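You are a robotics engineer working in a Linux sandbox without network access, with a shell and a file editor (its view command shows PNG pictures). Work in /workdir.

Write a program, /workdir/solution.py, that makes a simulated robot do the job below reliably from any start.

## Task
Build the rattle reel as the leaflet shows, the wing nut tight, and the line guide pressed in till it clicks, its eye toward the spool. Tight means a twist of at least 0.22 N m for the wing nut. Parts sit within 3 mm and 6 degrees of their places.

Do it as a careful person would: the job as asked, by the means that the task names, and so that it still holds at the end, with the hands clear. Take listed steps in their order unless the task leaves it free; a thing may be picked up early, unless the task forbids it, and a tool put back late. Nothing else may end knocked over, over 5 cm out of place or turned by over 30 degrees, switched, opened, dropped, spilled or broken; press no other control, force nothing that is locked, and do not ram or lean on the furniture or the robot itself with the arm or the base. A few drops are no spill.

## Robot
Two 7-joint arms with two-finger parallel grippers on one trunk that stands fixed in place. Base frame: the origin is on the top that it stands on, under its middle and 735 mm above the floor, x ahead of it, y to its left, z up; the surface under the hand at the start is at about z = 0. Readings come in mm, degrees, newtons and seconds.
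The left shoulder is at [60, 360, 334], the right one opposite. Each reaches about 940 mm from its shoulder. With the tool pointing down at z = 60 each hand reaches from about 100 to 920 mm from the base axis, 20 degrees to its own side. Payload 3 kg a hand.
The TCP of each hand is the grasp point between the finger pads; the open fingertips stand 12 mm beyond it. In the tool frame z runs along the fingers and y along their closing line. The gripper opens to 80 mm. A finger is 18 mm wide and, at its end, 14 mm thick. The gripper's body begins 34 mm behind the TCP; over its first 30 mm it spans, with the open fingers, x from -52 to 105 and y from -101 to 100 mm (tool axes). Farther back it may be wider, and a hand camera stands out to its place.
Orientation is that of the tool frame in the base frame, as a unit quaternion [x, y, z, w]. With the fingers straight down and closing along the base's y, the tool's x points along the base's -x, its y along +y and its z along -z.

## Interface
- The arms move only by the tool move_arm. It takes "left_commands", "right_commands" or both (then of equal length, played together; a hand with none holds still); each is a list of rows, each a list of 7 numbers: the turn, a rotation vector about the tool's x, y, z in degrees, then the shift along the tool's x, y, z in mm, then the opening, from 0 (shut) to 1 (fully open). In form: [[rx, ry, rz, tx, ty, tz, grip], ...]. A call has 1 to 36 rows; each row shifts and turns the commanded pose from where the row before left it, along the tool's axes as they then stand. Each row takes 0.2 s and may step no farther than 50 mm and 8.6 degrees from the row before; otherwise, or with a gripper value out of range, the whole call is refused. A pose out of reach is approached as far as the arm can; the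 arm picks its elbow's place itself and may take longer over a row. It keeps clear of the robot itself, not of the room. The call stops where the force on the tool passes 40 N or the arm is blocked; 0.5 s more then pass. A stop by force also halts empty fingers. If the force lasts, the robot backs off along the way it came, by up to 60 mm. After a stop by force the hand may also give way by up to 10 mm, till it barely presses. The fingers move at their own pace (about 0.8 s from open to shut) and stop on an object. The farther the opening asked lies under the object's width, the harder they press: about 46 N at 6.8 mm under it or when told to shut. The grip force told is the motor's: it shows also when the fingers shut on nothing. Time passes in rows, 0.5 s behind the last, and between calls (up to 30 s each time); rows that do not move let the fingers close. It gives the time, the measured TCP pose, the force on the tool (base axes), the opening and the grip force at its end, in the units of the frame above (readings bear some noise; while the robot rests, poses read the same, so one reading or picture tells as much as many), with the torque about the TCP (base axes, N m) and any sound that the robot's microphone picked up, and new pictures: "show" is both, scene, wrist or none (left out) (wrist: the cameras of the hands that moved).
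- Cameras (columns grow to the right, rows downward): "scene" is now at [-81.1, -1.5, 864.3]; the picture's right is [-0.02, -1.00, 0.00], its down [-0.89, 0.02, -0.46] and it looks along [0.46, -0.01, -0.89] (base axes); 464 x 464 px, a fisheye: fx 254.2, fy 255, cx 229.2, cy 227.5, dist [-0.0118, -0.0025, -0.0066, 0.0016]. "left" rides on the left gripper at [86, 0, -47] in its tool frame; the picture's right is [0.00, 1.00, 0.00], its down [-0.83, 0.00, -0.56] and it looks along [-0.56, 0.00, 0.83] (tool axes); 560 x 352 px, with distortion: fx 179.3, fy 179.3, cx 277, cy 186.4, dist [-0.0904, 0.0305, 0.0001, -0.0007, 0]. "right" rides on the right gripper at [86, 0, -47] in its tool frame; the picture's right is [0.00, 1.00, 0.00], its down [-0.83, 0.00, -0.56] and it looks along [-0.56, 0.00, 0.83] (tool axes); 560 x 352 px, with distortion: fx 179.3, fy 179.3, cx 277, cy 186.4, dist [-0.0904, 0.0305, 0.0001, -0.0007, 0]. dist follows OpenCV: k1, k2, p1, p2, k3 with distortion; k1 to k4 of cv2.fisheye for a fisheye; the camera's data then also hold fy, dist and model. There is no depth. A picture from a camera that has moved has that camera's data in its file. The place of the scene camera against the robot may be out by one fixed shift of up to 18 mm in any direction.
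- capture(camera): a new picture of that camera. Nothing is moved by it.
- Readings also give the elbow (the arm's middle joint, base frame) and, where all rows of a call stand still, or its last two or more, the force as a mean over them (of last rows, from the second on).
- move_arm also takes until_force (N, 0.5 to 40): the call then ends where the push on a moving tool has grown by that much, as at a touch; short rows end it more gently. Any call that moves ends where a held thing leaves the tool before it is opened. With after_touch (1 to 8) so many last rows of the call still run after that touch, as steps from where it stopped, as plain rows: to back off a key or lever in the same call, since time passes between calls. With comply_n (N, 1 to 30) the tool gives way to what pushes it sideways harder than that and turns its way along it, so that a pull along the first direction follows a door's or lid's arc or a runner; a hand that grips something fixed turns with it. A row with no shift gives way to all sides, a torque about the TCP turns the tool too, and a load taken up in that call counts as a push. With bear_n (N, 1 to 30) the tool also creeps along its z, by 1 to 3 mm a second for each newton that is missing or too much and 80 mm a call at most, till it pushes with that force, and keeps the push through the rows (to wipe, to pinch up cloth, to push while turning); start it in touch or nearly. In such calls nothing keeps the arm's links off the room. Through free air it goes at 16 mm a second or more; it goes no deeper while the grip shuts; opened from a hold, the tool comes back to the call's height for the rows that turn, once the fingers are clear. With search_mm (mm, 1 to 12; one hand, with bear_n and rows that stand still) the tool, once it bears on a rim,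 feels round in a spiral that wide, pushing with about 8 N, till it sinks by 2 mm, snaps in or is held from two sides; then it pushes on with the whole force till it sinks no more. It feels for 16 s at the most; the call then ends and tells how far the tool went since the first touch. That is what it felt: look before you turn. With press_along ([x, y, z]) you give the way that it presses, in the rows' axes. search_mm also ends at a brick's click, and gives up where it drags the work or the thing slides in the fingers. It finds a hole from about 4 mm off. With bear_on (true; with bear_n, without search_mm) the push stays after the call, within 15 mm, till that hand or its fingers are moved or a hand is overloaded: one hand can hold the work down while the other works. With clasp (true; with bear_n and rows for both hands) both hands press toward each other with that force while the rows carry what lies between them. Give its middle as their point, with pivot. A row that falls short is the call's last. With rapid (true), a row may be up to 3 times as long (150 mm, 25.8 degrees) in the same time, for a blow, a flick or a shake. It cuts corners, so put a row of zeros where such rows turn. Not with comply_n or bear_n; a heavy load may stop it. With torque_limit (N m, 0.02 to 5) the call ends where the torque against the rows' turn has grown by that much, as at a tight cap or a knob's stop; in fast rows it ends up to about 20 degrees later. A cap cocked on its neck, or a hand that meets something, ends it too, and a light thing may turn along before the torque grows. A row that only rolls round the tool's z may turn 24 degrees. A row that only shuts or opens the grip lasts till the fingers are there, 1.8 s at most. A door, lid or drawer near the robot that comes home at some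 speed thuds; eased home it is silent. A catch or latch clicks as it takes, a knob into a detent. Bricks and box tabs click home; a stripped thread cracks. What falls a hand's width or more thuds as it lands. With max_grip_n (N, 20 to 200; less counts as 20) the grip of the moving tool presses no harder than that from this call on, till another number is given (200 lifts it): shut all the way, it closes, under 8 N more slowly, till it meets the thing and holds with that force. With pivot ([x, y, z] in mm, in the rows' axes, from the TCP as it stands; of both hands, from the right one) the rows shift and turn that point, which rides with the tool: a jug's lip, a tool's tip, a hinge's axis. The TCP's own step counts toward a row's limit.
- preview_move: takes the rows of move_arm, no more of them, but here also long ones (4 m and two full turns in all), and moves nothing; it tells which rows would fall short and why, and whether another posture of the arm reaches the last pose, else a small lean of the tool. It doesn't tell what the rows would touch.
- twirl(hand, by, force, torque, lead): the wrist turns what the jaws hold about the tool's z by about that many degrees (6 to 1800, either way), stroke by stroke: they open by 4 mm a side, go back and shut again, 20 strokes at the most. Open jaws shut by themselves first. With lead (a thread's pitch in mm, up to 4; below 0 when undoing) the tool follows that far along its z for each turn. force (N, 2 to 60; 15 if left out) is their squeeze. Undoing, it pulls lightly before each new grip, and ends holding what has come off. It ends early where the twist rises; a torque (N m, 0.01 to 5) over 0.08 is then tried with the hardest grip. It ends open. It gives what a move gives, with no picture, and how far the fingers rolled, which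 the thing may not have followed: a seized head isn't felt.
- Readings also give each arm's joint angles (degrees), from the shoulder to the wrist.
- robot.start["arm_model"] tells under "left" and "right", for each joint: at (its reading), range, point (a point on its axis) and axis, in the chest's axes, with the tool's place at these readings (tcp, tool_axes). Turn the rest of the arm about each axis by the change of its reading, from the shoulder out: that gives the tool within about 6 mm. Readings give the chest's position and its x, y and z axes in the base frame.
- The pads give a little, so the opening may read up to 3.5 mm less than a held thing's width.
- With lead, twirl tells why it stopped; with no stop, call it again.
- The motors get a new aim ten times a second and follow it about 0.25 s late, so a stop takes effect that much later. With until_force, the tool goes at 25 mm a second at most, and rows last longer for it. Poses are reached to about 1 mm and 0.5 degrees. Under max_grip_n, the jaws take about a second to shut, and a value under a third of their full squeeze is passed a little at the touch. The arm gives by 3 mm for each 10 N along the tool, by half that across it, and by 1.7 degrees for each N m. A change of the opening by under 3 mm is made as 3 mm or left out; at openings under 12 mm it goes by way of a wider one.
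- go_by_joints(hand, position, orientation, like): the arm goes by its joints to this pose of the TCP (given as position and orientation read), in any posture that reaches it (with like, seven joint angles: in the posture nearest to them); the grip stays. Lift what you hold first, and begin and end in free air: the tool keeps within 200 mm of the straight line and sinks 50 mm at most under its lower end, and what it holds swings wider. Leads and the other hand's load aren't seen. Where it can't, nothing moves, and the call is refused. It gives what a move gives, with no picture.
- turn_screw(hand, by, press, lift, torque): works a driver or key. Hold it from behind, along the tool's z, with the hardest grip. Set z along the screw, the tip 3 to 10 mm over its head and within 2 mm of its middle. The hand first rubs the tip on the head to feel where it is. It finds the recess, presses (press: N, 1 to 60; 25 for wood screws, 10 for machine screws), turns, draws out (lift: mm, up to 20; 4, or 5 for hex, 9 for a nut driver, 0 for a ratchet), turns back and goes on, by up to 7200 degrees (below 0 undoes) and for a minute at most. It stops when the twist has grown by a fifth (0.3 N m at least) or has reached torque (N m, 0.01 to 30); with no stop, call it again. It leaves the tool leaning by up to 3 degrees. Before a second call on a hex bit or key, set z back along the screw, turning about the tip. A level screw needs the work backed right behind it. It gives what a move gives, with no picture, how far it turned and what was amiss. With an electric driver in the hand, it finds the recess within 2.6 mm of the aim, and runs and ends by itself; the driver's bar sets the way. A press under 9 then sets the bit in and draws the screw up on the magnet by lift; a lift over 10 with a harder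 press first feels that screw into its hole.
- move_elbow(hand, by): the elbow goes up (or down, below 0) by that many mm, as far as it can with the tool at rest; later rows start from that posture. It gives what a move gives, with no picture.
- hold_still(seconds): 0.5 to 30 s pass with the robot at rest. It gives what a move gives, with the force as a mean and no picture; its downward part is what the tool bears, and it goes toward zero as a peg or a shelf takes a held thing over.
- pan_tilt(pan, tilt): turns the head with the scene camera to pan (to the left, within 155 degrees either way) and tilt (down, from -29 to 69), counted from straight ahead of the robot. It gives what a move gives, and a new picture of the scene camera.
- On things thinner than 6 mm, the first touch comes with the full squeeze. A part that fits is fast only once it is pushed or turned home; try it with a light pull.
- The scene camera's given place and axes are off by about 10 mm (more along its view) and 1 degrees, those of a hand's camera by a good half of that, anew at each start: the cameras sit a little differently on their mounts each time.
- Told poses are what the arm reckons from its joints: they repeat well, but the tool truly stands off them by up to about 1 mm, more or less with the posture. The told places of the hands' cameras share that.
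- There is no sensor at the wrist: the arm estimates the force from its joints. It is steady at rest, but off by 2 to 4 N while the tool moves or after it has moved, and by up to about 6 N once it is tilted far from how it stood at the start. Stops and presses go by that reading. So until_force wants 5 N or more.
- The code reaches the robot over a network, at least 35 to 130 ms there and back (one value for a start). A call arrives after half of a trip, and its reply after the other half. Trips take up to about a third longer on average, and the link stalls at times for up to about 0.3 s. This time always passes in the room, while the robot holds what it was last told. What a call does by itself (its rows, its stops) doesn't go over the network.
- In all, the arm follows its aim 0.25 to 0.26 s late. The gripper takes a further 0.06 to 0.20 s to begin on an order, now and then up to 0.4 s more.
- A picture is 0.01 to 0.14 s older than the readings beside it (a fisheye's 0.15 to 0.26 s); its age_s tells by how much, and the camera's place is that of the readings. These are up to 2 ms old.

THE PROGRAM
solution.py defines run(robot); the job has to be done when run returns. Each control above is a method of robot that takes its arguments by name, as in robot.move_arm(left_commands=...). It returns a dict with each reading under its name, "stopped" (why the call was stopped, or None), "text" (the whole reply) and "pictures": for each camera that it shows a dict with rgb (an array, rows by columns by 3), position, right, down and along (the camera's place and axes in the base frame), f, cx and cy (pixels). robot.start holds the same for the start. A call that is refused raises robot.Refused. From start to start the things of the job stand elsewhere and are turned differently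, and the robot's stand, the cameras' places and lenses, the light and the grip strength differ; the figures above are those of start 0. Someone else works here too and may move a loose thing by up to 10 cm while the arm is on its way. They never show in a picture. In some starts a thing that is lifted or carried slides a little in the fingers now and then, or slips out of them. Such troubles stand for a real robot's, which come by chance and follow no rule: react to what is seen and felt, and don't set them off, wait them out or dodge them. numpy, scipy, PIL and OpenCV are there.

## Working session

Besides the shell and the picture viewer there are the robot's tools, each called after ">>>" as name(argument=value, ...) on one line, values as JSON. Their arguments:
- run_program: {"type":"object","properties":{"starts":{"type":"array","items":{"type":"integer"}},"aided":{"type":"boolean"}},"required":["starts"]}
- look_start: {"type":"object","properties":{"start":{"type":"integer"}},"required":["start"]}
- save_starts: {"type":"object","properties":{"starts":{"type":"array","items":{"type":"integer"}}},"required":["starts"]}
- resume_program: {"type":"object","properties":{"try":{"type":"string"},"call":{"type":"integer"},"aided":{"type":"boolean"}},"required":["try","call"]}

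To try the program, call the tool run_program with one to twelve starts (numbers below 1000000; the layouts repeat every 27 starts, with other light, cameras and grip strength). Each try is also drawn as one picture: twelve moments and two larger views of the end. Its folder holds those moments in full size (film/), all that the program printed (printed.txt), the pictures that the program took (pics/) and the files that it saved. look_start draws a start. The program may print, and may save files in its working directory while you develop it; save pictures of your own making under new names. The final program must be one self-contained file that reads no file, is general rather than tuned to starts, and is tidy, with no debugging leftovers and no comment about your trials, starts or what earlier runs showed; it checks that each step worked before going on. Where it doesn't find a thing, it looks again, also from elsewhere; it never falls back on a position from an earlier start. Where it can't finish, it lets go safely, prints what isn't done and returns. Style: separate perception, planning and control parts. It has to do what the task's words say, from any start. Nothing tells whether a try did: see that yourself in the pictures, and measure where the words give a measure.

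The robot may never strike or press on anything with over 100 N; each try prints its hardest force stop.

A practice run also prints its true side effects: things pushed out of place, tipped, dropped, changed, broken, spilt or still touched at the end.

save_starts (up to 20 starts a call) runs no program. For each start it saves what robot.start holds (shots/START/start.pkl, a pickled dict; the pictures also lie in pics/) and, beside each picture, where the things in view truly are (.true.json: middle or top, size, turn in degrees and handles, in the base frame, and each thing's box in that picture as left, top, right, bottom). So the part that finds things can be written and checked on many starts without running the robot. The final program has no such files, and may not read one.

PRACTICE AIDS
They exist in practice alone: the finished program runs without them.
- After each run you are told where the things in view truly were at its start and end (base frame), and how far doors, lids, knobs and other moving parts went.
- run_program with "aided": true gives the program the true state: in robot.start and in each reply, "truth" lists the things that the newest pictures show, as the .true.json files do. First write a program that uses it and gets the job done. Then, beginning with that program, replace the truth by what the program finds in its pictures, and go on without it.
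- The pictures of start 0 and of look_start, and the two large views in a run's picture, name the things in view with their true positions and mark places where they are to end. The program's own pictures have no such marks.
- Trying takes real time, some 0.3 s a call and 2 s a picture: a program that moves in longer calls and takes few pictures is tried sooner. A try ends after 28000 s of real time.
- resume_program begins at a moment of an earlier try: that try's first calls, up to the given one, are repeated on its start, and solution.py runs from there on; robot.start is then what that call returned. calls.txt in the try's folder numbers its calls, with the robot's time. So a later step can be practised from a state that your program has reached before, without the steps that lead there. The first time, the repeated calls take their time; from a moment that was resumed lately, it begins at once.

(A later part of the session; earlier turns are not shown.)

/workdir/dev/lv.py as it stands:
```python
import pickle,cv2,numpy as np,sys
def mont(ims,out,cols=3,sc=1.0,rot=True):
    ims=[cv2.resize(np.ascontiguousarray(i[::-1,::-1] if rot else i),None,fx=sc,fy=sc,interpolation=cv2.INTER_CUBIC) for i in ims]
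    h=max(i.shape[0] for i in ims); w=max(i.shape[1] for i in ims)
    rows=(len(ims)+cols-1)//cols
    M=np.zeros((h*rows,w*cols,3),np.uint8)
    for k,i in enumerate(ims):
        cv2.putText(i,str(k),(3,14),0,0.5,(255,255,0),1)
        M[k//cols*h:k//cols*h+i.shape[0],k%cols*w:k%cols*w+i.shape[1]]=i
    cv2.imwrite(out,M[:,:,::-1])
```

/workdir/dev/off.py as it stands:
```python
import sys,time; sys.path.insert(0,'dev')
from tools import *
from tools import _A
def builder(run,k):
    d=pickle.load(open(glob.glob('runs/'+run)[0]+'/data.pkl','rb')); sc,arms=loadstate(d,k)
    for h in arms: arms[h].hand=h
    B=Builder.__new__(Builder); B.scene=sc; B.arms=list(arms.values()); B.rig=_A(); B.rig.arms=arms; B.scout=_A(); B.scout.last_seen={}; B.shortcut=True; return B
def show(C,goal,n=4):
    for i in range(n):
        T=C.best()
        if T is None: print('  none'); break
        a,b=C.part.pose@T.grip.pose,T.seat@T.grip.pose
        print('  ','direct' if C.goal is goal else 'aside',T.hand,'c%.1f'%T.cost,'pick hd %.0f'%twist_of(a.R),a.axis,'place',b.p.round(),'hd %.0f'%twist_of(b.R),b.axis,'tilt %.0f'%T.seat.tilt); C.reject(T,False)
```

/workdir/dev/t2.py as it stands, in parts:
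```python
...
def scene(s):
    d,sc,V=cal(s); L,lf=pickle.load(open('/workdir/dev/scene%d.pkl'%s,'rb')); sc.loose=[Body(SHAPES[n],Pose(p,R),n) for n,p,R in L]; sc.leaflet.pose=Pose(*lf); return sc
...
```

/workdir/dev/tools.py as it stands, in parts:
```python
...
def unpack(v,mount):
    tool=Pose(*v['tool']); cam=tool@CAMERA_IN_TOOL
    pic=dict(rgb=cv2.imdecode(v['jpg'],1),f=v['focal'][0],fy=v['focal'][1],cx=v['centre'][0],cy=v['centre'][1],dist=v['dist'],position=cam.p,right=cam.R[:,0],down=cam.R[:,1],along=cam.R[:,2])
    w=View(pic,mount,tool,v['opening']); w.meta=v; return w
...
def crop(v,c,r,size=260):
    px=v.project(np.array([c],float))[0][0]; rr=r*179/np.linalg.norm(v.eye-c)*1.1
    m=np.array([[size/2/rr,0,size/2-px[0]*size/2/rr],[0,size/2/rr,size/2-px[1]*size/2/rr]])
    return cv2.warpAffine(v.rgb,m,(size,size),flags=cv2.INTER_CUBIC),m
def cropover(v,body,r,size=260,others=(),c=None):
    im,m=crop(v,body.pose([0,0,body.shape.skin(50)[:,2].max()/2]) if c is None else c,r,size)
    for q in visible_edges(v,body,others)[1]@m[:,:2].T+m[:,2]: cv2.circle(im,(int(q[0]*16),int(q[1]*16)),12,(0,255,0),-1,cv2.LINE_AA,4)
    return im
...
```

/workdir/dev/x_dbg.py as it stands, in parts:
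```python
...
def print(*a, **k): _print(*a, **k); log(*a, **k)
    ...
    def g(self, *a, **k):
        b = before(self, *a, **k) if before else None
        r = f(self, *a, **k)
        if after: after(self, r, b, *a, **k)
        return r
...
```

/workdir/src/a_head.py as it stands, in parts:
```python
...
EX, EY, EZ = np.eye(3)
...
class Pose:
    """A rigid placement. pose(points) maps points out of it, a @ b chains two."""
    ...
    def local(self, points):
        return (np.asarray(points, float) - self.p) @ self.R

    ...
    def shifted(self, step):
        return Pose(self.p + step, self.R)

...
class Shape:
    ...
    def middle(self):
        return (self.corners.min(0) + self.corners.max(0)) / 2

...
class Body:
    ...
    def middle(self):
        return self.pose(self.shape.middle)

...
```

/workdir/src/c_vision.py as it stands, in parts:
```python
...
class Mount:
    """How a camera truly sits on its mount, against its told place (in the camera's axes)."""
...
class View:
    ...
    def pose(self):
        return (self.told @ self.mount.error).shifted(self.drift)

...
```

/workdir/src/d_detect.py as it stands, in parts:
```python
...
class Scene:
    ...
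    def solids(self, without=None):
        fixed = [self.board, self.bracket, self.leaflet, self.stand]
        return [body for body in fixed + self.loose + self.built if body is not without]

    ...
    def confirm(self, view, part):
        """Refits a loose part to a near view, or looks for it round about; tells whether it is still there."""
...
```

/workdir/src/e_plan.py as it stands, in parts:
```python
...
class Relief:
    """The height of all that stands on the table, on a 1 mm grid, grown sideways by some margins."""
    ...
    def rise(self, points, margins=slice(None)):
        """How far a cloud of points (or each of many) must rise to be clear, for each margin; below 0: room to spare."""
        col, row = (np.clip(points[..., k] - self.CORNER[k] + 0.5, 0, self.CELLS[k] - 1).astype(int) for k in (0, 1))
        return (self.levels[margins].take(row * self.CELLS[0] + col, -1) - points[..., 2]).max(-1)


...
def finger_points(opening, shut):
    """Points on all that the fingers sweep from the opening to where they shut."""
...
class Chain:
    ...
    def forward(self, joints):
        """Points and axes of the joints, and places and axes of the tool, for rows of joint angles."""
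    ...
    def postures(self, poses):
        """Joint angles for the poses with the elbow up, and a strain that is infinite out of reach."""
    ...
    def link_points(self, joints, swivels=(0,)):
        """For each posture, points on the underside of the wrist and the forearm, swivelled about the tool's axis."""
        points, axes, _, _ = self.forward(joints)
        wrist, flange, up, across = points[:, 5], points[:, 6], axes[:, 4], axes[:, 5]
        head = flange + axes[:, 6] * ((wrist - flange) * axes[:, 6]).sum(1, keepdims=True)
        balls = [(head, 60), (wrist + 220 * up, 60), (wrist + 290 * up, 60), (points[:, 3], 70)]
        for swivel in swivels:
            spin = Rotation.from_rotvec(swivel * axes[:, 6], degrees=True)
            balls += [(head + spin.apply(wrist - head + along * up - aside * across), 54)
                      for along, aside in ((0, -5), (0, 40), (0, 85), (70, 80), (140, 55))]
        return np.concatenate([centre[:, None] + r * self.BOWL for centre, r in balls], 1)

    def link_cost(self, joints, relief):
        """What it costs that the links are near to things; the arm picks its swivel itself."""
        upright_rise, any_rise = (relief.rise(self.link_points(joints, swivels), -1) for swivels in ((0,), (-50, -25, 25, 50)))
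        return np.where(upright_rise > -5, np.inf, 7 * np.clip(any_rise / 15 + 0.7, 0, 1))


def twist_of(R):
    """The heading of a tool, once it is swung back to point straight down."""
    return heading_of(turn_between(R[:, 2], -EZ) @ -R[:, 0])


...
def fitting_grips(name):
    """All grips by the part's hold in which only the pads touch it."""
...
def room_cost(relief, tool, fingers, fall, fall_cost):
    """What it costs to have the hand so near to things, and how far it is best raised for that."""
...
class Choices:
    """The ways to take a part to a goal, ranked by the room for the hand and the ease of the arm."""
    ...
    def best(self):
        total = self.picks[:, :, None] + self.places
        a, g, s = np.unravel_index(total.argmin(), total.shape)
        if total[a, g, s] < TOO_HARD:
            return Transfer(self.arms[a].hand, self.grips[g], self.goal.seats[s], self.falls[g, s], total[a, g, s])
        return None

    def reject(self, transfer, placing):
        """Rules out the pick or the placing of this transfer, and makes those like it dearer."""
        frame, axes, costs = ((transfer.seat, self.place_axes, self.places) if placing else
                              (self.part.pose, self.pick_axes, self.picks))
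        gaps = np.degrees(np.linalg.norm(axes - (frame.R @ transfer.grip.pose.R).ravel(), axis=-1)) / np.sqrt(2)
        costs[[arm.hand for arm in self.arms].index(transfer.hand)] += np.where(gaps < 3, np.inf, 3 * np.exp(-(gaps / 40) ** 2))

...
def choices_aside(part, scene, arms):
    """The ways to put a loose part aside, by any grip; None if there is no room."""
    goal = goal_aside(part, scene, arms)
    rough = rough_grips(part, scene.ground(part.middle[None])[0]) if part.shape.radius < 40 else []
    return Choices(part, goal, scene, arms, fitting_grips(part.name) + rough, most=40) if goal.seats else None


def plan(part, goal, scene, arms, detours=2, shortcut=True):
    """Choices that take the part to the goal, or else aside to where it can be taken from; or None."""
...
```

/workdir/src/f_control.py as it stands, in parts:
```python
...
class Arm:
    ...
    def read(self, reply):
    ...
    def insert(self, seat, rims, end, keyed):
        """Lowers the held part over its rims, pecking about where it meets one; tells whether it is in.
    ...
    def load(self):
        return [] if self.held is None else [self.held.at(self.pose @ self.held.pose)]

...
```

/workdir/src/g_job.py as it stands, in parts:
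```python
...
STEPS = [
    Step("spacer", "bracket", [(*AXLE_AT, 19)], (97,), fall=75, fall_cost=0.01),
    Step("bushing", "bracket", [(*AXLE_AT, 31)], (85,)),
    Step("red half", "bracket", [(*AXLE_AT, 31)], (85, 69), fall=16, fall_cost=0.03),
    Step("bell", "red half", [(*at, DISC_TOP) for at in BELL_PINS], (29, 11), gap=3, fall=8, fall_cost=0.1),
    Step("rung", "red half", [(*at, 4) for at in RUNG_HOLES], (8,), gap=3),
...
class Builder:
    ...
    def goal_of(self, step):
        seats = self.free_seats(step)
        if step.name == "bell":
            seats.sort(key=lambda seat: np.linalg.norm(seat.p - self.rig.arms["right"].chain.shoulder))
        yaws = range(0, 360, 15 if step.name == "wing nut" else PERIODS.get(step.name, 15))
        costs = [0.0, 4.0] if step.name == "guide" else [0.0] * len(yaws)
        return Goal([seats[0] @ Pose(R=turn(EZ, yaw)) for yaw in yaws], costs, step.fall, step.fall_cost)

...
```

```bash
cd /workdir; cat > dev/t.py <<'E'
from off import *
B=builder('031_start0',3); step=STEPS[3]; goal=B.goal_of(step)
print([(s.p.round(),) for s in goal.seats[:1]])
for part in [p for p in B.scene.loose if p.name=='bell']:
    C=Choices(part,goal,B.scene,B.arms,fitting_grips('bell'))
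    print(part.pose.p,part.pose.tilt,'grips',len(C.grips),'picks',C.picks.min(1),'places',C.places.min((1,2)), (C.picks[:,:,None]+C.places).min((1,2)))
    relief=Relief(B.scene.solids(without=part))
    G=fitting_grips('bell')
    cs=[room_cost(relief,part.pose@g.pose,finger_points(28,14),0,0)[0] for g in G]
    print(len(G),np.isfinite(cs).sum(), min(cs))
    print(sorted({(round(g.cost,2),round(float((g.pose(finger_points(28,14)))[:,2].min()),1)) for g in G}))
E
cd dev && cd .. && python3 -c "import sys;sys.path.insert(0,'dev');exec(open('dev/t.py').read())"
```

```text
[(array([ 289., -231.,   56.]),)]
[ 469.42 -465.52    0.16] 0.0 grips 1 picks [inf inf] places [inf inf] [inf inf]
3024 967 8.027991743070202e-16
[(0.0, 5.2), (0.39, 5.2), (0.4, 3.7), (0.6, 7.2), (0.79, 3.3), (0.79, 4.2), (0.8, 2.4), (0.99, 7.2), (1.0, 5.7), (1.19, 1.6), (1.19, 3.3), (1.27, 5.2), (1.39, 5.3), (1.39, 6.1), (1.4, 4.3), (1.63, 2.6), (1.67, 2.9), (1.67, 4.5), (1.79, 3.5), (1.79, 5.2), (1.84, 3.0), (1.87, 7.2), (2.07, 0.9), (2.07, 4.0), (2.23, 1.7), (2.23, 4.3), (2.25, 5.2), (2.27, 4.9), (2.27, 6.5), (2.32, 1.9), (2.51, 3.6), (2.65, 2.7), (2.65, 4.8), (2.67, 2.8), (2.67, 5.9), (2.71, 0.2), (2.71, 3.7), (2.85, 7.2), (2.99, 3.6), (3.05, 0.4), (3.05, 4.5), (3.11, 0.7), (3.11, 5.4), (3.25, 4.6), (3.25, 6.7), (3.43, 3.7), (3.49, -1.8), (3.49, 4.4), (3.59, -1.1), (3.59, 5.0), (3.65, 2.3), (3.65, 6.4), (3.91, 4.2), (3.97, 4.6), (4.03, 4.9), (4.09, -0.1), (4.09, 6.1), (4.41, 5.0), (4.51, 5.0), (4.57, -2.1), (4.57, 6.0), (4.89, 5.6), (5.01, 6.1), (5.49, 6.4)]
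[ 635.08 -276.25    0.15] 0.0 grips 1 picks [ inf 8.18] places [113.08    inf] [inf inf]
3024 747 2.8606734766677614e-15
[(0.0, 5.2), (0.39, 5.2), (0.4, 3.7), (0.6, 7.2), (0.79, 3.3), (0.79, 4.2), (0.8, 2.4), (0.99, 7.2), (1.0, 5.7), (1.19, 1.6), (1.19, 3.3), (1.27, 5.2), (1.39, 5.3), (1.39, 6.1), (1.4, 4.3), (1.63, 2.6), (1.67, 2.9), (1.67, 4.5), (1.79, 3.5), (1.79, 5.2), (1.84, 3.0), (1.87, 7.2), (2.07, 0.9), (2.07, 4.0), (2.23, 1.7), (2.23, 4.3), (2.25, 5.2), (2.27, 4.9), (2.27, 6.5), (2.32, 1.9), (2.51, 3.6), (2.65, 2.7), (2.65, 4.8), (2.67, 2.8), (2.67, 5.9), (2.71, 0.2), (2.71, 3.7), (2.85, 7.2), (2.99, 3.6), (3.05, 0.4), (3.05, 4.5), (3.11, 0.7), (3.11, 5.4), (3.25, 4.6), (3.25, 6.7), (3.43, 3.7), (3.49, -1.8), (3.49, 4.4), (3.59, -1.1), (3.59, 5.0), (3.65, 2.3), (3.65, 6.4), (3.91, 4.2), (3.97, 4.6), (4.03, 4.9), (4.09, -0.1), (4.09, 6.1), (4.41, 5.0), (4.51, 5.0), (4.57, -2.1), (4.57, 6.0), (4.89, 5.6), (5.01, 6.1), (5.49, 6.4)]
[ 479.51 -336.7    11.9 ] 0.0 grips 1 picks [inf inf] places [inf inf] [inf inf]
3024 169 1.4570403468932917e-14
[(0.0, 5.2), (0.39, 5.2), (0.4, 3.7), (0.6, 7.2), (0.79, 3.3), (0.79, 4.2), (0.8, 2.4), (0.99, 7.2), (1.0, 5.7), (1.19, 1.6), (1.19, 3.3), (1.27, 5.2), (1.39, 5.3), (1.39, 6.1), (1.4, 4.3), (1.63, 2.6), (1.67, 2.9), (1.67, 4.5), (1.79, 3.5), (1.79, 5.2), (1.84, 3.0), (1.87, 7.2), (2.07, 0.9), (2.07, 4.0), (2.23, 1.7), (2.23, 4.3), (2.25, 5.2), (2.27, 4.9), (2.27, 6.5), (2.32, 1.9), (2.51, 3.6), (2.65, 2.7), (2.65, 4.8), (2.67, 2.8), (2.67, 5.9), (2.71, 0.2), (2.71, 3.7), (2.85, 7.2), (2.99, 3.6), (3.05, 0.4), (3.05, 4.5), (3.11, 0.7), (3.11, 5.4), (3.25, 4.6), (3.25, 6.7), (3.43, 3.7), (3.49, -1.8), (3.49, 4.4), (3.59, -1.1), (3.59, 5.0), (3.65, 2.3), (3.65, 6.4), (3.91, 4.2), (3.97, 4.6), (4.03, 4.9), (4.09, -0.1), (4.09, 6.1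), (4.41, 5.0), (4.51, 5.0), (4.57, -2.1), (4.57, 6.0), (4.89, 5.6), (5.01, 6.1), (5.49, 6.4)]
```

```bash
cd /workdir; cat > dev/t.py <<'E'
from off import *
B=builder('031_start0',3); step=STEPS[3]; goal=B.goal_of(step)
print(B.scene.leaflet.pose.p, B.scene.leaflet.pose.yaw, [(b.name,b.middle.round()) for b in B.scene.loose])
for part in [p for p in B.scene.loose if p.name=='bell']:
    relief=Relief(B.scene.solids(without=part))
    G=fitting_grips('bell')
    cs=np.array([room_cost(relief,part.pose@g.pose,finger_points(28,14),0,0)[0] for g in G])
    ok=np.flatnonzero(np.isfinite(cs))
    poses=[part.pose@G[k].pose for k in ok]
    for arm in B.arms:
        j,s=arm.chain.postures(poses); lc=arm.chain.link_cost(j,relief)
        j2,s2=arm.chain.postures([p.shifted(90*EZ) for p in poses])
        t=np.maximum(s,s2)*2+cs[ok]+[G[k].cost for k in ok]
        k=t.argmin()
        print(part.pose.p,arm.hand,'reach',np.isfinite(s).sum(),'best',t.min(),'lc there',lc[k],'n lc finite',np.isfinite(lc[np.isfinite(s)]).sum(), twist_of(poses[k].R),poses[k].axis,j[k], relief.rise(arm.chain.link_points(j[[k]]),-1))
E
python3 -c "import sys;sys.path.insert(0,'dev');exec(open('dev/t.py').read())"; diff dev/src_bak1/e_plan.py src/e_plan.py | head -150
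```

```text
[434.51 -33.08   0.  ] -47.28431034037146 [('washer', array([ 420., -154.,   21.])), ('rung', array([ 452., -249.,   42.])), ('rung', array([ 490., -210.,   42.])), ('rung', array([ 487., -284.,   42.])), ('rung', array([ 526., -245.,   42.])), ('rung', array([ 522., -319.,   42.])), ('rung', array([ 561., -280.,   42.])), ('guide', array([ 431., -412.,   48.])), ('cream half', array([237.,  25.,  24.])), ('bell', array([ 469., -466.,    9.])), ('bell', array([ 635., -276.,    9.])), ('bell', array([ 480., -337.,   21.])), ('wing nut', array([ 498., -428.,   11.]))]
[ 469.42 -465.52    0.16] left reach 0 best inf lc there 0.0 n lc finite 0 -5.339955095307449 [ 0. -0. -1.] [63.63 76.64  0.   36.21 -0.   81.92 58.28] [-122.43]
[ 469.42 -465.52    0.16] right reach 963 best 8.027991743070211e-16 lc there inf n lc finite 0 -5.339955095307449 [ 0. -0. -1.] [-14.47  22.88   0.   149.     0.02   8.12  -9.14] [193.39]
[ 635.08 -276.25    0.15] left reach 0 best inf lc there inf n lc finite 0 -0.295816973641636 [ 0. -0. -1.] [ 47.9  100.36   0.    30.     0.    98.42  47.6 ] [182.15]
[ 635.08 -276.25    0.15] right reach 733 best 4.53584666249952e-15 lc there inf n lc finite 1 -45.29581697364166 [ 0. -0. -1.] [  8.27  36.86   0.   118.05   0.    25.09  53.57] [98.]
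[ 479.51 -336.7    11.9 ] left reach 0 best inf lc there 0.0 n lc finite 0 -136.71116324742567 [ 0. -0. -1.] [ 58.95  80.87   0.    30.    -0.    70.17 -77.77] [-93.27]
[ 479.51 -336.7    11.9 ] right reach 141 best 1.248280075612634 lc there inf n lc finite 0 -106.71116324742566 [ 0.05  0.17 -0.98] [  7.74  20.94   0.   147.57  51.52  11.65  63.85] [163.07]
223d222
<     square: bool = False    # whether the tool has to stand on the part's axis
254,258d252
< def square_grips(name):
<     """The fitting grips in which the tool stands on the part's axis."""
<     return [grip for grip in fitting_grips(name) if np.hypot(*grip.pose([0, 0, -100])[:2]) < 1]
< 
< 
411c405
<     grips = square_grips(part.name) if part.name == "wing nut" else fitting_grips(part.name)
---
>     grips = fitting_grips(part.name)
425c419
<     direct = Choices(part, goal, scene, arms, (square_grips if goal.square else fitting_grips)(part.name))
---
>     direct = Choices(part, goal, scene, arms, fitting_grips(part.name))
446c440,449
< def viewpoints(place, arms, relief, heights=(70, 130)):
---
> def screwing_poses(nut, arms):
>     """Arms and poses of their tools square on the nut, the easiest first."""
>     hold = HOLDS["wing nut"]
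>     poses = [Pose(nut.pose.p + (hold.height + hold.depth) * EZ, tool_down(nut.pose.yaw + side)) for side in (0, 180)]
>     ranked = [(strain + abs(joints[6] - arm.chain.limits[:, 6].mean() - 40 * arm.chain.roll_sense) / 50, arm, pose)
>               for arm in arms for pose, joints, strain in zip(poses, *arm.chain.postures(poses))]
>     return [(arm, pose) for cost, arm, pose in sorted(ranked, key=lambda item: item[0]) if cost < TOO_HARD]
> 
> 
> def viewpoints(place, arms, relief, heights=(70, 130), leans=(-35, -15, 10), ahead=0):
448,449c451,452
<     poses = [Pose(place + height * EZ, tool_down(heading, lean))
<              for height in heights for heading in range(0, 360, 30) for lean in (-35, -15, 10)]
---
>     poses = [Pose(place + height * EZ + ahead * toward(heading), tool_down(heading, lean))
>              for height in heights for heading in range(0, 360, 30) for lean in leans]
```

```bash
cd /workdir; cat > dev/t.py <<'E'
from off import *
B=builder('031_start0',3)
for arm in B.arms:
    c=arm.chain
    j=np.array([[0,20,0,130,0,40,0.]])
    P,A,at,R=c.forward(j); print(arm.hand); print(np.c_[P[0],A[0]]); print(at,R[0]); print(c.limits)
E
python3 -c "import sys;sys.path.insert(0,'dev');exec(open('dev/t.py').read())"
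```

```text
left
[[ 59.93 360.11 334.1    0.     0.    -1.  ]
 [ 59.93 360.11 334.1   -0.     1.     0.  ]
 [167.99 360.1  631.13  -0.34  -0.    -0.94]
 [245.53 360.11 602.9   -0.     1.    -0.  ]
 [508.96 360.18 311.65  -0.5   -0.     0.87]
 [508.96 360.18 311.65  -0.     1.    -0.  ]
 [577.08 360.19 190.98   0.17   0.     0.98]]
[[559.75 360.23  92.49]] [[-0.98 -0.   -0.17]
 [-0.    1.   -0.  ]
 [ 0.17 -0.   -0.98]]
[[-164.  -99. -164.    6. -164.  -33. -209.]
 [ 164.   99.  164.  174.  164.  179.  119.]]
right
[[  60.07 -359.89  334.1     0.      0.      1.  ]
 [  60.07 -359.89  334.1    -0.      1.      0.  ]
 [ 168.22 -359.88  631.01    0.34    0.      0.94]
 [ 245.7  -359.82  602.87   -0.      1.     -0.  ]
 [ 509.14 -359.82  311.52    0.5     0.     -0.87]
 [ 509.14 -359.82  311.52   -0.      1.      0.  ]
 [ 577.2  -359.8   190.86   -0.17   -0.     -0.98]]
[[ 559.84 -359.87   92.38]] [[-0.98 -0.   -0.17]
 [-0.    1.   -0.  ]
 [ 0.17 -0.   -0.98]]
[[-164.  -99. -164.    6. -164.  -33. -209.]
 [ 164.   99.  164.  174.  164.  179.  119.]]
```

View /workdir/start0/pics/000_scene.png

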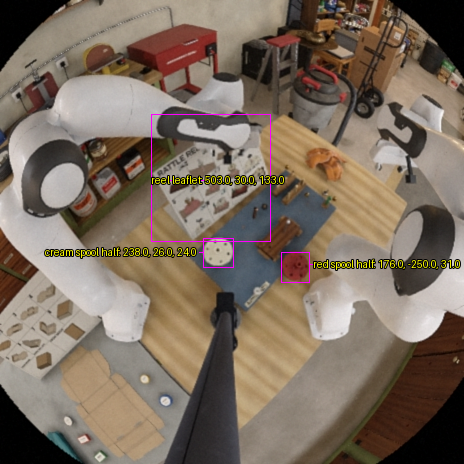

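```bash
cd /workdir; ls runs/031_start0 runs/031_start0/film | head -40
```

```text
runs/031_start0:
calls.txt
data.pkl
film
film.png
log.txt
pics
printed.txt
solution.py

runs/031_start0/film:
00_0s.png
01_28s.png
02_49s.png
03_90s.png
04_116s.png
05_144s.png
06_181s.png
07_216s.png
08_281s.png
09_358s.png
10_422s.png
11_507s.png
```

View /workdir/runs/031_start0/film.png

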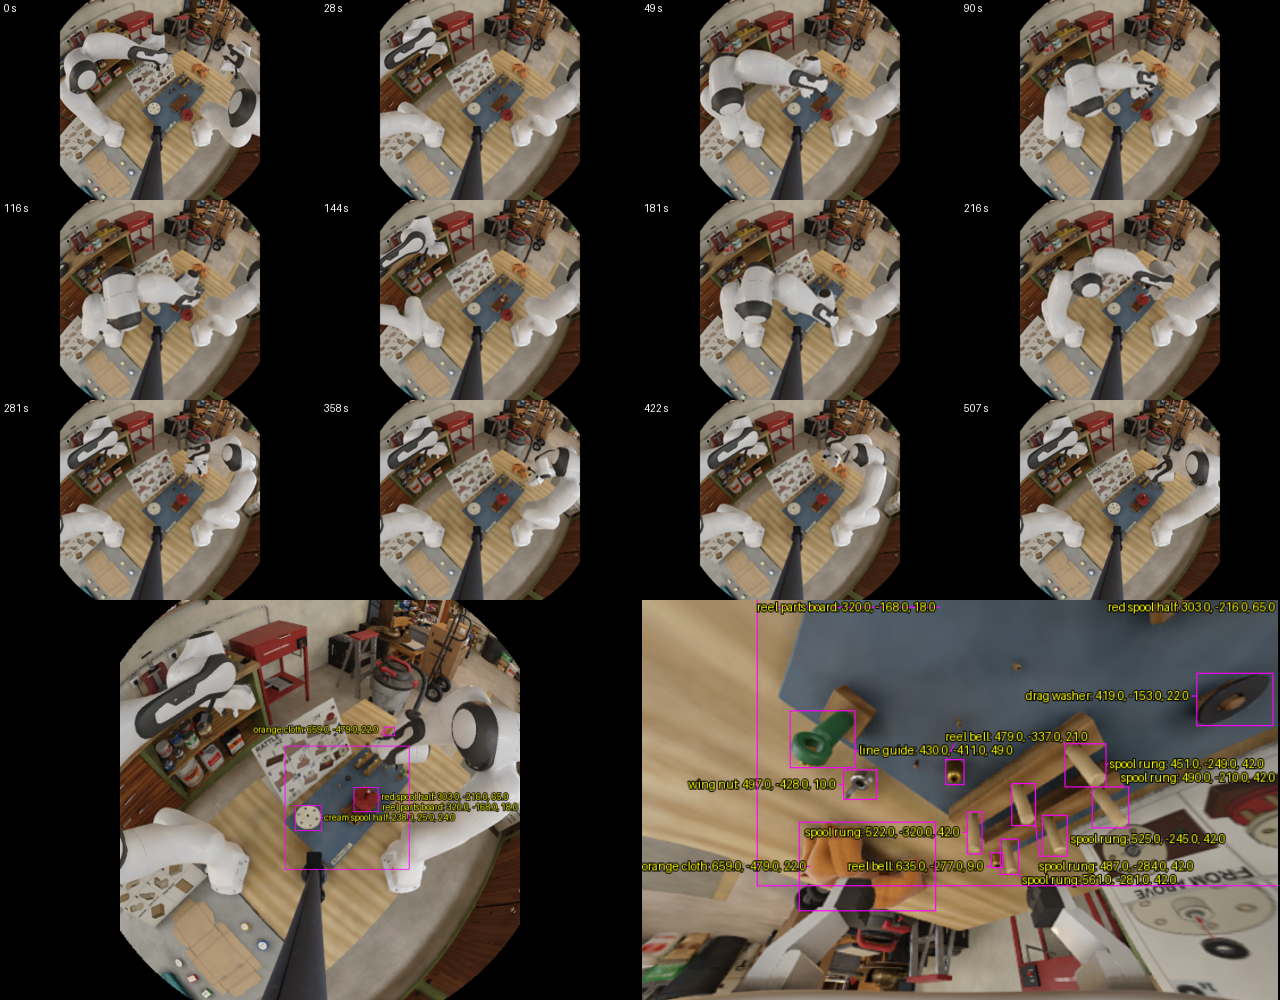

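```bash
cd /workdir; python3 - <<'E'
p='src/e_plan.py'; s=open(p).read()
s=s.replace("wrist, flange, up, across = points[:, 5], points[:, 6], axes[:, 4], axes[:, 5]","wrist, flange, up, across = points[:, 5], points[:, 6], self.roll_sense * axes[:, 4], axes[:, 5]")
open(p,'w').write(s)
E
cat > dev/t.py <<'E'
from off import *
for s in (0,2,5,7,8,23):
    B=builder('031_start%d'%s,3); step=STEPS[3]; goal=B.goal_of(step)
    print('start',s)
    for part in [p for p in B.scene.loose if p.name=='bell']:
        t=time.time(); C=plan(part,goal,B.scene,B.arms)
        print(part.middle.round(),round(part.pose.tilt),'%.1fs'%(time.time()-t),end=' ')
        show(C,goal,1) if C else print('none')
E
python3 -c "import sys;sys.path.insert(0,'dev');exec(open('dev/t.py').read())"; for s in 2 8 23; do echo == $s; grep -v "no bell is\|^3 place_part\|^4 place_part\|^5 place_part" runs/031_start$s/log.txt | head -48 | cut -c1-170; done
```

```text
start 0
[ 469. -466.    9.] 0 5.3s    aside right c0.7 pick hd -5 [ 0. -0. -1.] place [292. -55.  29.] hd 90 [ 0.  0. -1.] tilt 0
[ 635. -276.    9.] 0 4.9s    aside right c0.8 pick hd -45 [ 0. -0. -1.] place [292. -55.  29.] hd 75 [ 0.  0. -1.] tilt 0
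[ 480. -337.   21.] 0 4.5s    aside right c2.1 pick hd 73 [ 0. -0. -1.] place [291. -57.  29.] hd 75 [ 0.  0. -1.] tilt 0
start 2
[ 485. -442.    9.] 0 4.8s    aside right c0.7 pick hd -60 [-0.  0. -1.] place [263.   2.  30.] hd 60 [ 0.  0. -1.] tilt 0
[248. -40.  21.] 0 1.2s    direct left c2.3 pick hd -15 [-0.17  0.04 -0.98] place [ 286. -233.   73.] hd -135 [ 0.12  0.12 -0.98] tilt 0
start 5
[ 468. -450.    9.] 0 4.2s    aside right c0.8 pick hd -23 [ 0. -0. -1.] place [ 426. -202.   30.] hd -30 [ 0.  0. -1.] tilt 0
[ 555. -367.    9.] 0 4.1s    aside right c1.1 pick hd -33 [ 0.  0. -1.] place [ 426. -202.   30.] hd -30 [ 0.  0. -1.] tilt 0
[292. -54.  21.] 0 1.2s    direct left c2.3 pick hd -0 [-0.17  0.   -0.98] place [ 286. -233.   72.] hd -135 [ 0.12  0.12 -0.98] tilt 0
start 7
[ 344. -446.    8.] 97 4.6s    aside right c9.2 pick hd -6 [-0.5   0.06 -0.87] place [261. -68.  19.] hd 180 [-0.65  0.   -0.76] tilt 26
[ 157. -233.    9.] 0 0.7s    direct left c6.1 pick hd -130 [-0.11 -0.13 -0.98] place [ 285. -232.   75.] hd 30 [ 0.15  0.09 -0.98] tilt 0
[ 405. -242.   21.] 0 0.7s    direct left c2.6 pick hd -168 [ 0.17  0.04 -0.98] place [ 286. -233.   73.] hd -135 [ 0.12  0.12 -0.98] tilt 0
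start 8
[ 652. -295.    9.] 0 5.0s    aside right c0.6 pick hd 18 [-0.  0. -1.] place [278. -40.  30.] hd 75 [ 0.  0. -1.] tilt 0
[ 574. -366.    9.] 0 4.7s    aside right c0.7 pick hd -33 [ 0.  0. -1.] place [278. -40.  30.] hd 60 [ 0.  0. -1.] tilt 0
[ 498. -160.   21.] 0 4.0s    aside right c0.6 pick hd 46 [-0. -0. -1.] place [278. -40.  30.] hd 75 [ 0.  0. -1.] tilt 0
start 23
[ 453. -186.   21.] 0 0.8s    direct left c2.7 pick hd 148 [ 0.15 -0.09 -0.98] place [ 285. -233.   73.] hd -135 [ 0.12  0.12 -0.98] tilt 0
[ 493. -334.   20.] 0 4.1s    aside right c2.6 pick hd -131 [ 0.22  0.26 -0.94] place [228. -59.  29.] hd 90 [-0.   -0.34 -0.94] tilt 0
[291. -54.  21.] 0 1.1s    direct left c2.3 pick hd -0 [-0.17  0.   -0.98] place [ 285. -233.   73.] hd -135 [ 0.12  0.12 -0.98] tilt 0
== 2
 search red half 7 [(array([  98., -134.,   34.]), 0)]
 search cream half 7 [(array([180.,  22.,  24.]), 0)]
 search bell 7 [(array([ 279., -351.,    8.]), 96), (array([ 485., -442.,    9.]), 0), (array([ 446., -351.,   21.]), 0)]
 search spacer 7 [(array([ 181., -212.,   18.]), 0)]
 search wing nut 7 [(array([ 596., -259.,   22.]), 0)]
0 place_part spacer call 27 t 48 short 0
 take l c1.4 lean -10 hd 0>0 fall 53 agr 0.92 moved [0.4 0.1 0. ] w 22.9/24
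  STOP 37 [ 269.2 -214.6  149.8] stopped in row 4 (left hand): the held thing left the tool; the commanded pose is now the 
Trying again: the spacer slipped out of the fingers.
0 place_part spacer call 38 t 83 short 0
 search spacer 2 [(array([ 214., -214.,   19.]), 0)]
 take l c0.8 lean 0 hd -120>-150 fall 51 agr 0.77 moved [-0.1  0.   0. ] w 22.9/24
 held 0.75 end 50.5 d [-0.3 -0.1  0.4] [-0.   0.3  0. ] off [ 0.1 -0.2 -0.9] 
 seen True 0.95 n103 [ 0.3 -0.3  0.3] true (array([-0.5, -0.2, -0.5]), 4.0, 0)
1 place_part bushing call 62 t 117 short 0
 take l c1.5 lean 0 hd -135>-150 fall 0 agr 0.73 moved [ 0.1 -0.6  0. ] w 12.0/12
 held 0.85 end 0.0 d [-0.4 -0.  -0.8] [-0.2  0.8 -0. ] off [ 0.2 -0.5 -0.7] 
 seen True 0.85 n156 [-0.5 -0.3  0.4] true (array([-1.5, -0.2, -0. ]), -60.0, 0)
2 move_away bell call 80 t 142 short 0
 search bell 1 []
 take ASIDE tilt 96>96 l c10.0 lean 15 hd -135>-90 fall 1 agr 0.40 moved [ 0.9 -0.2 -0. ] w 13.8/14
 search bell 1 [(array([263.,   1.,  19.]), 96)]
2 move_away bell call 95 t 167 short 0
 search bell 1 []
 take ASIDE tilt 0>0 l c4.1 lean 9 hd -121>-90 fall 0 agr 0.60 moved [1.6 0.2 0. ] w 14.0/14
 search bell 1 [(array([248., -40.,  21.]), 0)]
2 move_away bell call 110 t 192 short 0
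Trying again: the fingers missed the bell.
2 move_away wing nut call 119 t 209 short 0
 no transfer
2 move_away bell call 123 t 217 short 0
 no transfer
2 move_away wing nut call 127 t 224 short 0
 no transfer
2 place_part red half call 131 t 230 short 0
 take l c5.6 lean 19 hd 178>-82 fall 11 agr 0.74 moved [0.9 1.  0.1] w 21.3/22
 held 0.64 end 11.5 d [ 0.1  0.  -0.9] [ 0.   0.6 -1.3] off [ 0.9 -0.3 -0.6] 
 seen True 0.74 n578 [-0.   0.8 -0.7] true (array([-0.5,  0.8, -0.5]), -45.0, 0)
 search bell 2 [(array([268.,  34.,  20.]), 97)]
 search bell 1 []
 take l c2.1 lean -10 hd -120>-135 fall 0 agr 0.55 moved [-0.7  0.5  0. ] w 14.0/14
 held 0.89 end 4.3 d [0.  0.  0.5] [ 0.  -0.1  0. ] off [ 0.8 -0.4 -0.5] yaw -165.1
 seen False 0.00 n10 [ 0.8 -0.4 -0.5] true (array([-0.4,  0.5,  0.1]), -143.0, 0)
 seen True 0.78 n34 [ 0.1 -0.1  0.2] true (array([-0.4,  0.5,  0.1]), -143.0, 0)
Trying again: the fingers missed the bell.
 search bell 2 [(array([278.,  57.,  19.]), 97)]
 search bell 1 []
 take ASIDE tilt 97>97 l c9.1 lean 0 hd 3>-120 fall 0 agr 0.40 moved [ 0.4 -0.  -0. ] w 14.8/17
== 8
 search red half 7 [(array([  84., -117.,   34.]), 0)]
 search cream half 7 [(array([210.,  36.,  24.]), 0)]
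 search bell 7 [(array([ 652., -295.,    9.]), 0), (array([ 574., -366.,    9.]), 0), (array([ 498., -160.,   21.]), 0)]
 search spacer 7 [(array([ 298., -104.,   18.]), 0)]
 search wing nut 7 [(array([ 215., -301.,    8.]), 123)]
0 place_part spacer call 28 t 49 short 0
 take l c0.8 lean 0 hd -135>-15 fall 51 agr 0.93 moved [0.3 0.1 0. ] w 22.4/24
 held 0.73 end 51.1 d [-0.1  0.  -0.3] [0.1 0.9 0. ] off [ 0.4  0.2 -0.8] 
  touch holding [ 0.3 -0.4 96.1] F [0.2 0.  0.2]
 seen True 0.90 n103 [-0.7  0.2 -0.2] true (array([-2.1,  0.2, -0.4]), -86.0, 0)
1 place_part bushing call 48 t 102 short 0
 take l c1.5 lean 0 hd -15>-30 fall 0 agr 0.86 moved [ 1.5  0.2 -0. ] w 11.2/12
 held 0.91 end 0.0 d [-0.  -0.   0.7] [0.3 0.9 0. ] off [ 1.2  0.5 -0.7] 
 seen True 0.89 n156 [0.4 0.3 0. ] true (array([-1.1,  0.2,  0.1]), -51.0, 0)
2 move_away bell call 66 t 128 short 0
 no transfer
2 move_away bell call 70 t 139 short 0
 no transfer
2 move_away wing nut call 74 t 146 short 0
 search wing nut 1 []
Trying again: the fingers missed the wing nut.
2 move_away bell call 87 t 172 short 4
 no transfer
2 move_away bell call 91 t 183 short 4
 no transfer
2 move_away bell call 95 t 190 short 4
 no transfer
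2 place_part red half call 99 t 197 short 4
 take l c5.1 lean -20 hd -37>-128 fall 11 agr 0.80 moved [ 0.7 -0.1 -0.1] w 21.1/22
 held 0.84 end 10.7 d [-0.4  0.   0.1] [ 0.   0.1 -0.1] off [ 0.2  0.1 -0.6] 
 seen False 0.46 n525 [-0.2  1.  -1. ] true (array([-0.1,  1.2, -0.4]), -150.0, 0)
 seen True 0.51 n564 [ 0.   0.8 -0.8] true (array([-0.1,  1.2, -0.4]), -150.0, 0)
 search bell 1 []
 take ASIDE tilt 0>0 l c1.3 lean 0 hd 46>-75 fall 0 agr 0.51 moved [ 0.2 -1.1 -0. ] w 13.3/14
 search bell 1 [(array([279., -40.,  21.]), 0)]
 take l c2.2 lean -10 hd -62>-135 fall 0 agr 0.60 moved [0.4 0.2 0. ] w 13.1/14
 held 0.57 end 4.9 d [-0.  -0.1 -0.2] [-0.  -0.1 -0. ] off [ 0.4 -0.3 -0.8] yaw -48.4
  touch holding [-0.3 -1.  27.9] F [ 0.3 -0.3  2.7]
  touch holding [-0.7 -0.9 27.2] F [-0.8 -0.1  0.9]
  touch holding [-0.6 -2.2 27.4] F [ 0.1 -1.6  2.5]
  touch holding [-0.  -0.7 27.4] F [-1.2 -0.8  1.2]
  touch holding [-0.  -1.5 27.3] F [-0.6 -1.7  3. ]
  touch holding [-0.3 -0.9 27.4] F [-1.1 -0.7  2.9]
  touch holding [-0.  -0.7 27.2] F [0.3 0.3 1.2]
 seen False 0.00 n0 [0. 0. 0.] true (array([ 0.1, -1. ,  0.4]), 109.0, 0)
 seen False 0.37 n65 [ 0.2 -0.3 -0. ] true (array([ 0.1, -1. ,  0.4]), 109.0, 0)
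 seen True 0.61 n40 [ 0.3 -0.1 -0.2] true (array([ 0.1, -1. ,  0.4]), 109.0, 0)
 search bell 2 [(array([ 652., -296.,    9.]), 0)]
== 23
 search red half 7 [(array([ 222., -292.,   32.]), 10)]
 search cream half 7 [(array([237.,  25.,  24.]), 0)]
 search bell 7 [(array([ 453., -186.,   21.]), 0), (array([ 493., -334.,   20.]), 0), (array([ 374., -178.,   21.]), 0)]
 search spacer 7 [(array([ 385., -335.,   18.]), 0)]
 search wing nut 7 [(array([ 575., -328.,   12.]), 22)]
0 place_part spacer call 27 t 48 short 0
 take l c0.8 lean 0 hd -90>-15 fall 51 agr 0.86 moved [ 0.2 -1.4  0. ] w 22.5/24
 held 0.74 end 51.7 d [ 0.2 -0.  -0.2] [-0.  1.  0.] off [ 0.3  0.5 -0.5] 
 seen True 0.85 n103 [-0.3 -0.2  0.7] true (array([-0.5,  0.1, -0.9]), -160.0, 0)
1 place_part bushing call 45 t 97 short 0
 take l c1.5 lean 0 hd -15>-30 fall 0 agr 0.81 moved [ 1.1  0.2 -0. ] w 11.5/12
 held 0.76 end 0.0 d [-0.4 -0.1 -1.1] [0.3 0.8 0. ] off [ 1.1  0.5 -0.5] 
 seen True 0.69 n156 [ 0.6 -0.1  0.5] true (array([ 0.5,  0.1, -0.4]), -53.0, 0)
2 move_away bell call 63 t 123 short 0
 no transfer
2 move_away bell call 67 t 134 short 0
 search bell 1 []
 take ASIDE tilt 0>0 l c0.8 lean 0 hd -108>-45 fall 0 agr 0.56 moved [-0.6 -0.4  0. ] w 13.3/14
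  touch holding [-0.2  0.1  3.1] F [-0.1  1.1  1.6]
 search bell 1 [(array([291., -54.,  21.]), 0)]
2 move_away bell call 82 t 161 short 0
 no transfer
2 move_away wing nut call 86 t 171 short 0
 no transfer
2 move_away bell call 90 t 178 short 0
 no transfer
2 move_away wing nut call 94 t 184 short 0
 no transfer
2 place_part red half call 98 t 191 short 0
 take l c9.9 lean -20 hd 29>-7 fall 9 agr 0.75 moved [ 1.3  0.7 -0.5] w 19.9/22
 held 0.56 end 10.1 d [-0.1 -0.2 -0.3] [0.2 0.3 0.3] off [ 0.3  0.3 -0.5] 
 seen True 0.64 n515 [-0.5 -1.3 -0.3] true (array([-0.5, -0.9, -0.9]), -165.0, 0)
 search bell 1 []
 take l c2.3 lean -10 hd 15>-135 fall 0 agr 0.52 moved [0.2 0.1 0. ] w 13.9/14
 held 0.00 end 5.0 d [ 0. -0.  0.] [-0.  0.  0.] off [ 0.3 -0.1 -1. ] yaw 75.2
 seen False 0.00 n0 [0. 0. 0.] true (array([ 0.4,  0.8, -0. ]), -21.0, 0)
 seen True 0.62 n32 [ 0.1  0.  -0.1] true (array([ 0.4,  0.8, -0. ]), -21.0, 0)
 take l c2.4 lean 20 hd -32>-75 fall 5 agr 0.65 moved [-0.4  0.1  0. ] w 13.7/14
 held 0.38 end 4.7 d [-0.  -0.1 -0.1] [-0.1 -0.6  0. ] off [ 0.8 -0.2 -1.2] yaw 74.7
 seen False 0.45 n82 [-0.1 -0.1  0.8] true (array([-0.1, -0.6,  0.2]), -72.0, 0)
 seen False 0.45 n81 [-0.4 -0.5  0.8] true (array([-0.1, -0.6,  0.2]), -72.0, 0)
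 seen False 0.36 n71 [0.2 0.1 0.1] true (array([-0.1, -0.6,  0.2]), -72.0, 0)
 seen False 0.46 n70 [-0.4  0.3  0.1] true (array([-0.1, -0.6,  0.2]), -72.0, 0)
 search bell 4 []
The bell was felt to go in, but can't be seen there.
 search bell 2 []
 search bell 3 []
 search bell 7 [(array([ 494., -334.,   21.]), 0)]
```

```bash
cd /workdir; sed -n 108,121p runs/031_start2/calls.txt | cut -c1-260; cat > dev/t.py <<'E'
from off import *
d=pickle.load(open('runs/031_start2/data.pkl','rb'))
for v in d['views']:
    if 78<v['n']<200:
        print(v['n'],v['hand'],v['held'] and v['held'][0],v['tool'][0].round(),v['tool'][1][:,2],[(np.round(t['centre'],1),t['yaw'],t['tilt']) for t in v['truth'] if t['name']=='reel bell'])
print(d['states'].keys())
E
python3 -c "import sys;sys.path.insert(0,'dev');exec(open('dev/t.py').read())"
```

```text
108 190.1 s move_arm
109 191.2 s move_arm
110 192.0 s move_arm
111 199.2 s preview_move
112 201.7 s move_arm
113 201.8 s preview_move
114 202.6 s move_arm
115 203.4 s move_arm
116 205.0 s move_arm
117 206.3 s move_arm
118 207.5 s move_arm
119 208.8 s move_arm
120 212.4 s preview_move
121 216.2 s move_arm
80 left None [ 304. -214.  202.] [-0.01 -0.   -1.  ] [(array([ 447., -351.,   21.]), -158.0, 0), (array([ 278., -351.,    7.]), -29.0, 97), (array([ 487., -441.,    9.]), -96.0, 0)]
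84 left None [ 274. -354.   83.] [-0.18 -0.18 -0.97] [(array([ 447., -351.,   21.]), -158.0, 0), (array([ 278., -351.,    7.]), -29.0, 97), (array([ 487., -441.,    9.]), -96.0, 0)]
95 left None [263.  -2.  90.] [-0.   -0.26 -0.96] [(array([ 447., -351.,   21.]), -158.0, 0), (array([262.,   1.,  19.]), 16.0, 97), (array([ 487., -441.,    9.]), -96.0, 0)]
99 left None [ 445. -352.   83.] [-0.09 -0.15 -0.99] [(array([ 447., -351.,   21.]), -158.0, 0), (array([262.,   1.,  19.]), 16.0, 97), (array([ 487., -441.,    9.]), -96.0, 0)]
110 left None [248. -41.  92.] [-0.   -0.18 -0.98] [(array([247., -39.,  21.]), -127.0, 0), (array([262.,   1.,  19.]), 16.0, 97), (array([ 487., -441.,    9.]), -96.0, 0)]
114 left None [262.  -7.  82.] [ 0.02  0.68 -0.73] [(array([247., -39.,  21.]), -127.0, 0), (array([262.,   1.,  19.]), 16.0, 97), (array([ 487., -441.,    9.]), -96.0, 0)]
139 left None [ 107. -136.   89.] [-0.34  0.01 -0.94] [(array([247., -39.,  21.]), -127.0, 0), (array([267.,  33.,  19.]), -14.0, 97), (array([ 487., -441.,    9.]), -96.0, 0)]
146 left red half [ 303. -207.  181.] [ 0.05 -0.34 -0.94] [(array([247., -39.,  21.]), -127.0, 0), (array([267.,  33.,  19.]), -14.0, 97), (array([ 487., -441.,    9.]), -96.0, 0)]
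153 left None [ 304. -207.  180.] [ 0.05 -0.35 -0.94] [(array([247., -39.,  21.]), -127.0, 0), (array([267.,  33.,  19.]), -14.0, 97), (array([ 487., -441.,    9.]), -96.0, 0)]
156 left None [263.   2. 131.] [ 0.13  0.22 -0.97] [(array([247., -39.,  21.]), -127.0, 0), (array([267.,  33.,  19.]), -14.0, 97), (array([ 487., -441.,    9.]), -96.0, 0)]
159 left None [262.   1. 131.] [ 0.5  -0.29 -0.82] [(array([247., -39.,  21.]), -127.0, 0), (array([267.,  33.,  19.]), -14.0, 97), (array([ 487., -441.,    9.]), -96.0, 0)]
163 left None [246. -43.  82.] [ 0.09  0.15 -0.98] [(array([247., -39.,  21.]), -127.0, 0), (array([267.,  33.,  19.]), -14.0, 97), (array([ 487., -441.,    9.]), -96.0, 0)]
170 left bell [ 286. -234.  112.] [ 0.12  0.13 -0.98] [(array([ 289., -230.,  103.]), -142.0, 0), (array([267.,  33.,  19.]), -14.0, 97), (array([ 487., -441.,    9.]), -96.0, 0)]
177 left None [ 285. -232.  151.] [ 0.13  0.13 -0.98] [(array([ 289., -229.,   64.]), -143.0, 0), (array([267.,  33.,  19.]), -14.0, 97), (array([ 487., -441.,    9.]), -96.0, 0)]
180 left None [ 289. -230.  134.] [ 0.13  0.22 -0.97] [(array([ 289., -229.,   64.]), -143.0, 0), (array([267.,  33.,  19.]), -14.0, 97), (array([ 487., -441.,    9.]), -96.0, 0)]
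184 left None [264.  30.  83.] [ 0.32  0.6  -0.73] [(array([ 289., -229.,   64.]), -143.0, 0), (array([267.,  33.,  19.]), -14.0, 97), (array([ 487., -441.,    9.]), -96.0, 0)]
192 left None [267.  34. 130.] [ 0.    0.57 -0.82] [(array([ 289., -229.,   64.]), -143.0, 0), (array([278.,  58.,  19.]), 112.0, 97), (array([ 487., -441.,    9.]), -96.0, 0)]
195 left None [266.  34. 131.] [ 0.57  0.   -0.82] [(array([ 289., -229.,   64.]), -143.0, 0), (array([278.,  58.,  19.]), 112.0, 97), (array([ 487., -441.,    9.]), -96.0, 0)]
199 left None [269.  57.  82.] [-0. -0. -1.] [(array([ 289., -229.,   64.]), -143.0, 0), (array([278.,  58.,  19.]), 112.0, 97), (array([ 487., -441.,    9.]), -96.0, 0)]
dict_keys([0, 'c27', 'c38', 1, 'c62', 2, 'c80', 'c95', 'c110', 'c119', 'c123', 'c127', 'c131', 3, 'c153', 4, 'c180', 'c189', 'c210', 'c225', 5, 'c243', 'c251', 'c257', 'c263', 'c269', 'c275', 'c281', 'c287', 'c293', 'c299'])
```

```bash
cd /workdir; cat >> dev/tools.py <<'E'
def loadrun(r):
    d=pickle.load(open(glob.glob('/workdir/runs/'+r)[0]+'/data.pkl','rb')); V={}
    for v in d['views']:
        m=Mount(); m.error=Pose(*v['mount']); m.board_colour=v['board_colour']; w=unpack(v,m); w.drift=v['drift']; V[v['n']]=w
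    return d,V
def save(ims,cols,name='/tmp/o.png'):
    h,w=max(i.shape[0] for i in ims),max(i.shape[1] for i in ims); rows=-(-len(ims)//cols); M=np.zeros((h*rows,w*cols,3),np.uint8)
    for k,i in enumerate(ims): M[k//cols*h:k//cols*h+i.shape[0],k%cols*w:k%cols*w+i.shape[1]]=i
    cv2.imwrite(name,M[:,:,::-1])
E
cat > dev/t.py <<'E'
from off import *
d,V=loadrun('031_start2')
ims=[]
for k,n in (('c110',114),('c180',184),('c189',199)):
    B=builder('031_start2',k)
    part=[p for p in B.scene.loose if p.name=='bell' and p.pose.tilt>45]
    if not part: continue
    part=part[0]; v=V[n]
    ok=B.scene.confirm(v,part); print(ok,B.scene.agreement,part.middle,part.pose.axis, part.pose.p)
    ims+= [crop(v,part.middle,25,300)[0],cropover(v,part,25,300,c=part.middle)]
    C=choices_aside(part,B.scene,B.arms)
    for i in range(4):
        T=C.best(); g=T.grip; tool=part.pose@g.pose
        print(T.hand,'c %.1f gc %.1f'%(T.cost,g.cost),'pinch',g.pinch,'in tool',g.pose.local(g.pinch),'w',g.width,'axis in tool',g.pose.R[2],'tool axis',tool.axis,'tilt',round(T.seat.tilt),'fall',round(T.fall,1)); C.reject(T,False)
save(ims,4)
E
python3 -c "import sys;sys.path.insert(0,'dev');exec(open('dev/t.py').read())"; ls runs/031_start2/pics | head -3; cat runs/031_start2/printed.txt | uniq | head -20
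```

```text
True 0.6116636589392387 [263.3    0.75  19.35] [-0.06 -0.99 -0.11] [263.83   9.33  20.32]
left c 6.3 gc 4.8 pinch [-0.    1.12 11.4 ] in tool [-1.54 -0.    9.47] w 14 axis in tool [-0.8 -0.  -0.6] tool axis [ 0.04  0.68 -0.73] tilt 26 fall 0.0
right c 6.3 gc 3.9 pinch [-0.    0.56 10.2 ] in tool [-4.55  0.    8.96] w 14 axis in tool [ 0.99  0.   -0.15] tool axis [ 0.02  0.26 -0.97] tilt 26 fall 0.0
left c 8.0 gc 3.9 pinch [-0.    0.56 10.2 ] in tool [-4.55  0.    8.96] w 14 axis in tool [ 0.99  0.   -0.15] tool axis [ 0.02  0.26 -0.97] tilt 26 fall 0.0
left c 10.3 gc 2.9 pinch [ 0.  -0.  10.2] in tool [4.46 0.   6.12] w 14 axis in tool [-0.99 -0.    0.11] tool axis [ 0.  0. -1.] tilt 96 fall 0.0
True 0.6189173805014523 [268.3   32.14  19.54] [-0.49 -0.86 -0.12] [272.57  39.59  20.59]
right c 6.7 gc 3.8 pinch [ 0.    0.56 10.2 ] in tool [-4.54 -0.    8.78] w 14 axis in tool [ 0.99  0.   -0.14] tool axis [ 0.13  0.22 -0.97] tilt 26 fall 13.1
left c 7.9 gc 3.9 pinch [-0.    0.13  0.4 ] in tool [-2.36  0.    7.28] w 17 axis in tool [-0.92 -0.   -0.39] tool axis [ 0.25  0.43 -0.87] tilt 26 fall 22.3
left c 9.6 gc 3.3 pinch [-0.    0.13  0.4 ] in tool [-0.6  -0.    6.61] w 17 axis in tool [0.93 0.   0.37] tool axis [-0.13 -0.22 -0.97] tilt 97 fall 0.0
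right c 10.9 gc 2.9 pinch [-0.    0.13  0.4 ] in tool [-0.83  0.    4.63] w 17 axis in tool [-0.99 -0.    0.12] tool axis [-0.  0. -1.] tilt 97 fall 0.0
000_left.json
000_left.png
000_right.json
  STOP 37 [ 269.2 -214.6  149.8] stopped in row 4 (left hand): the held thing left the tool; the commanded pose is now the 
Trying again: the spacer slipped out of the fingers.
Trying again: the fingers missed the bell.
Trying again: no bell is seen where a hand can take it.
FAIL at 5 call 305 le     raise Stuck(f"the work doesn't get on to the {step.name}") <run_path>.Stuck: the work doesn't get on to the bell 
```

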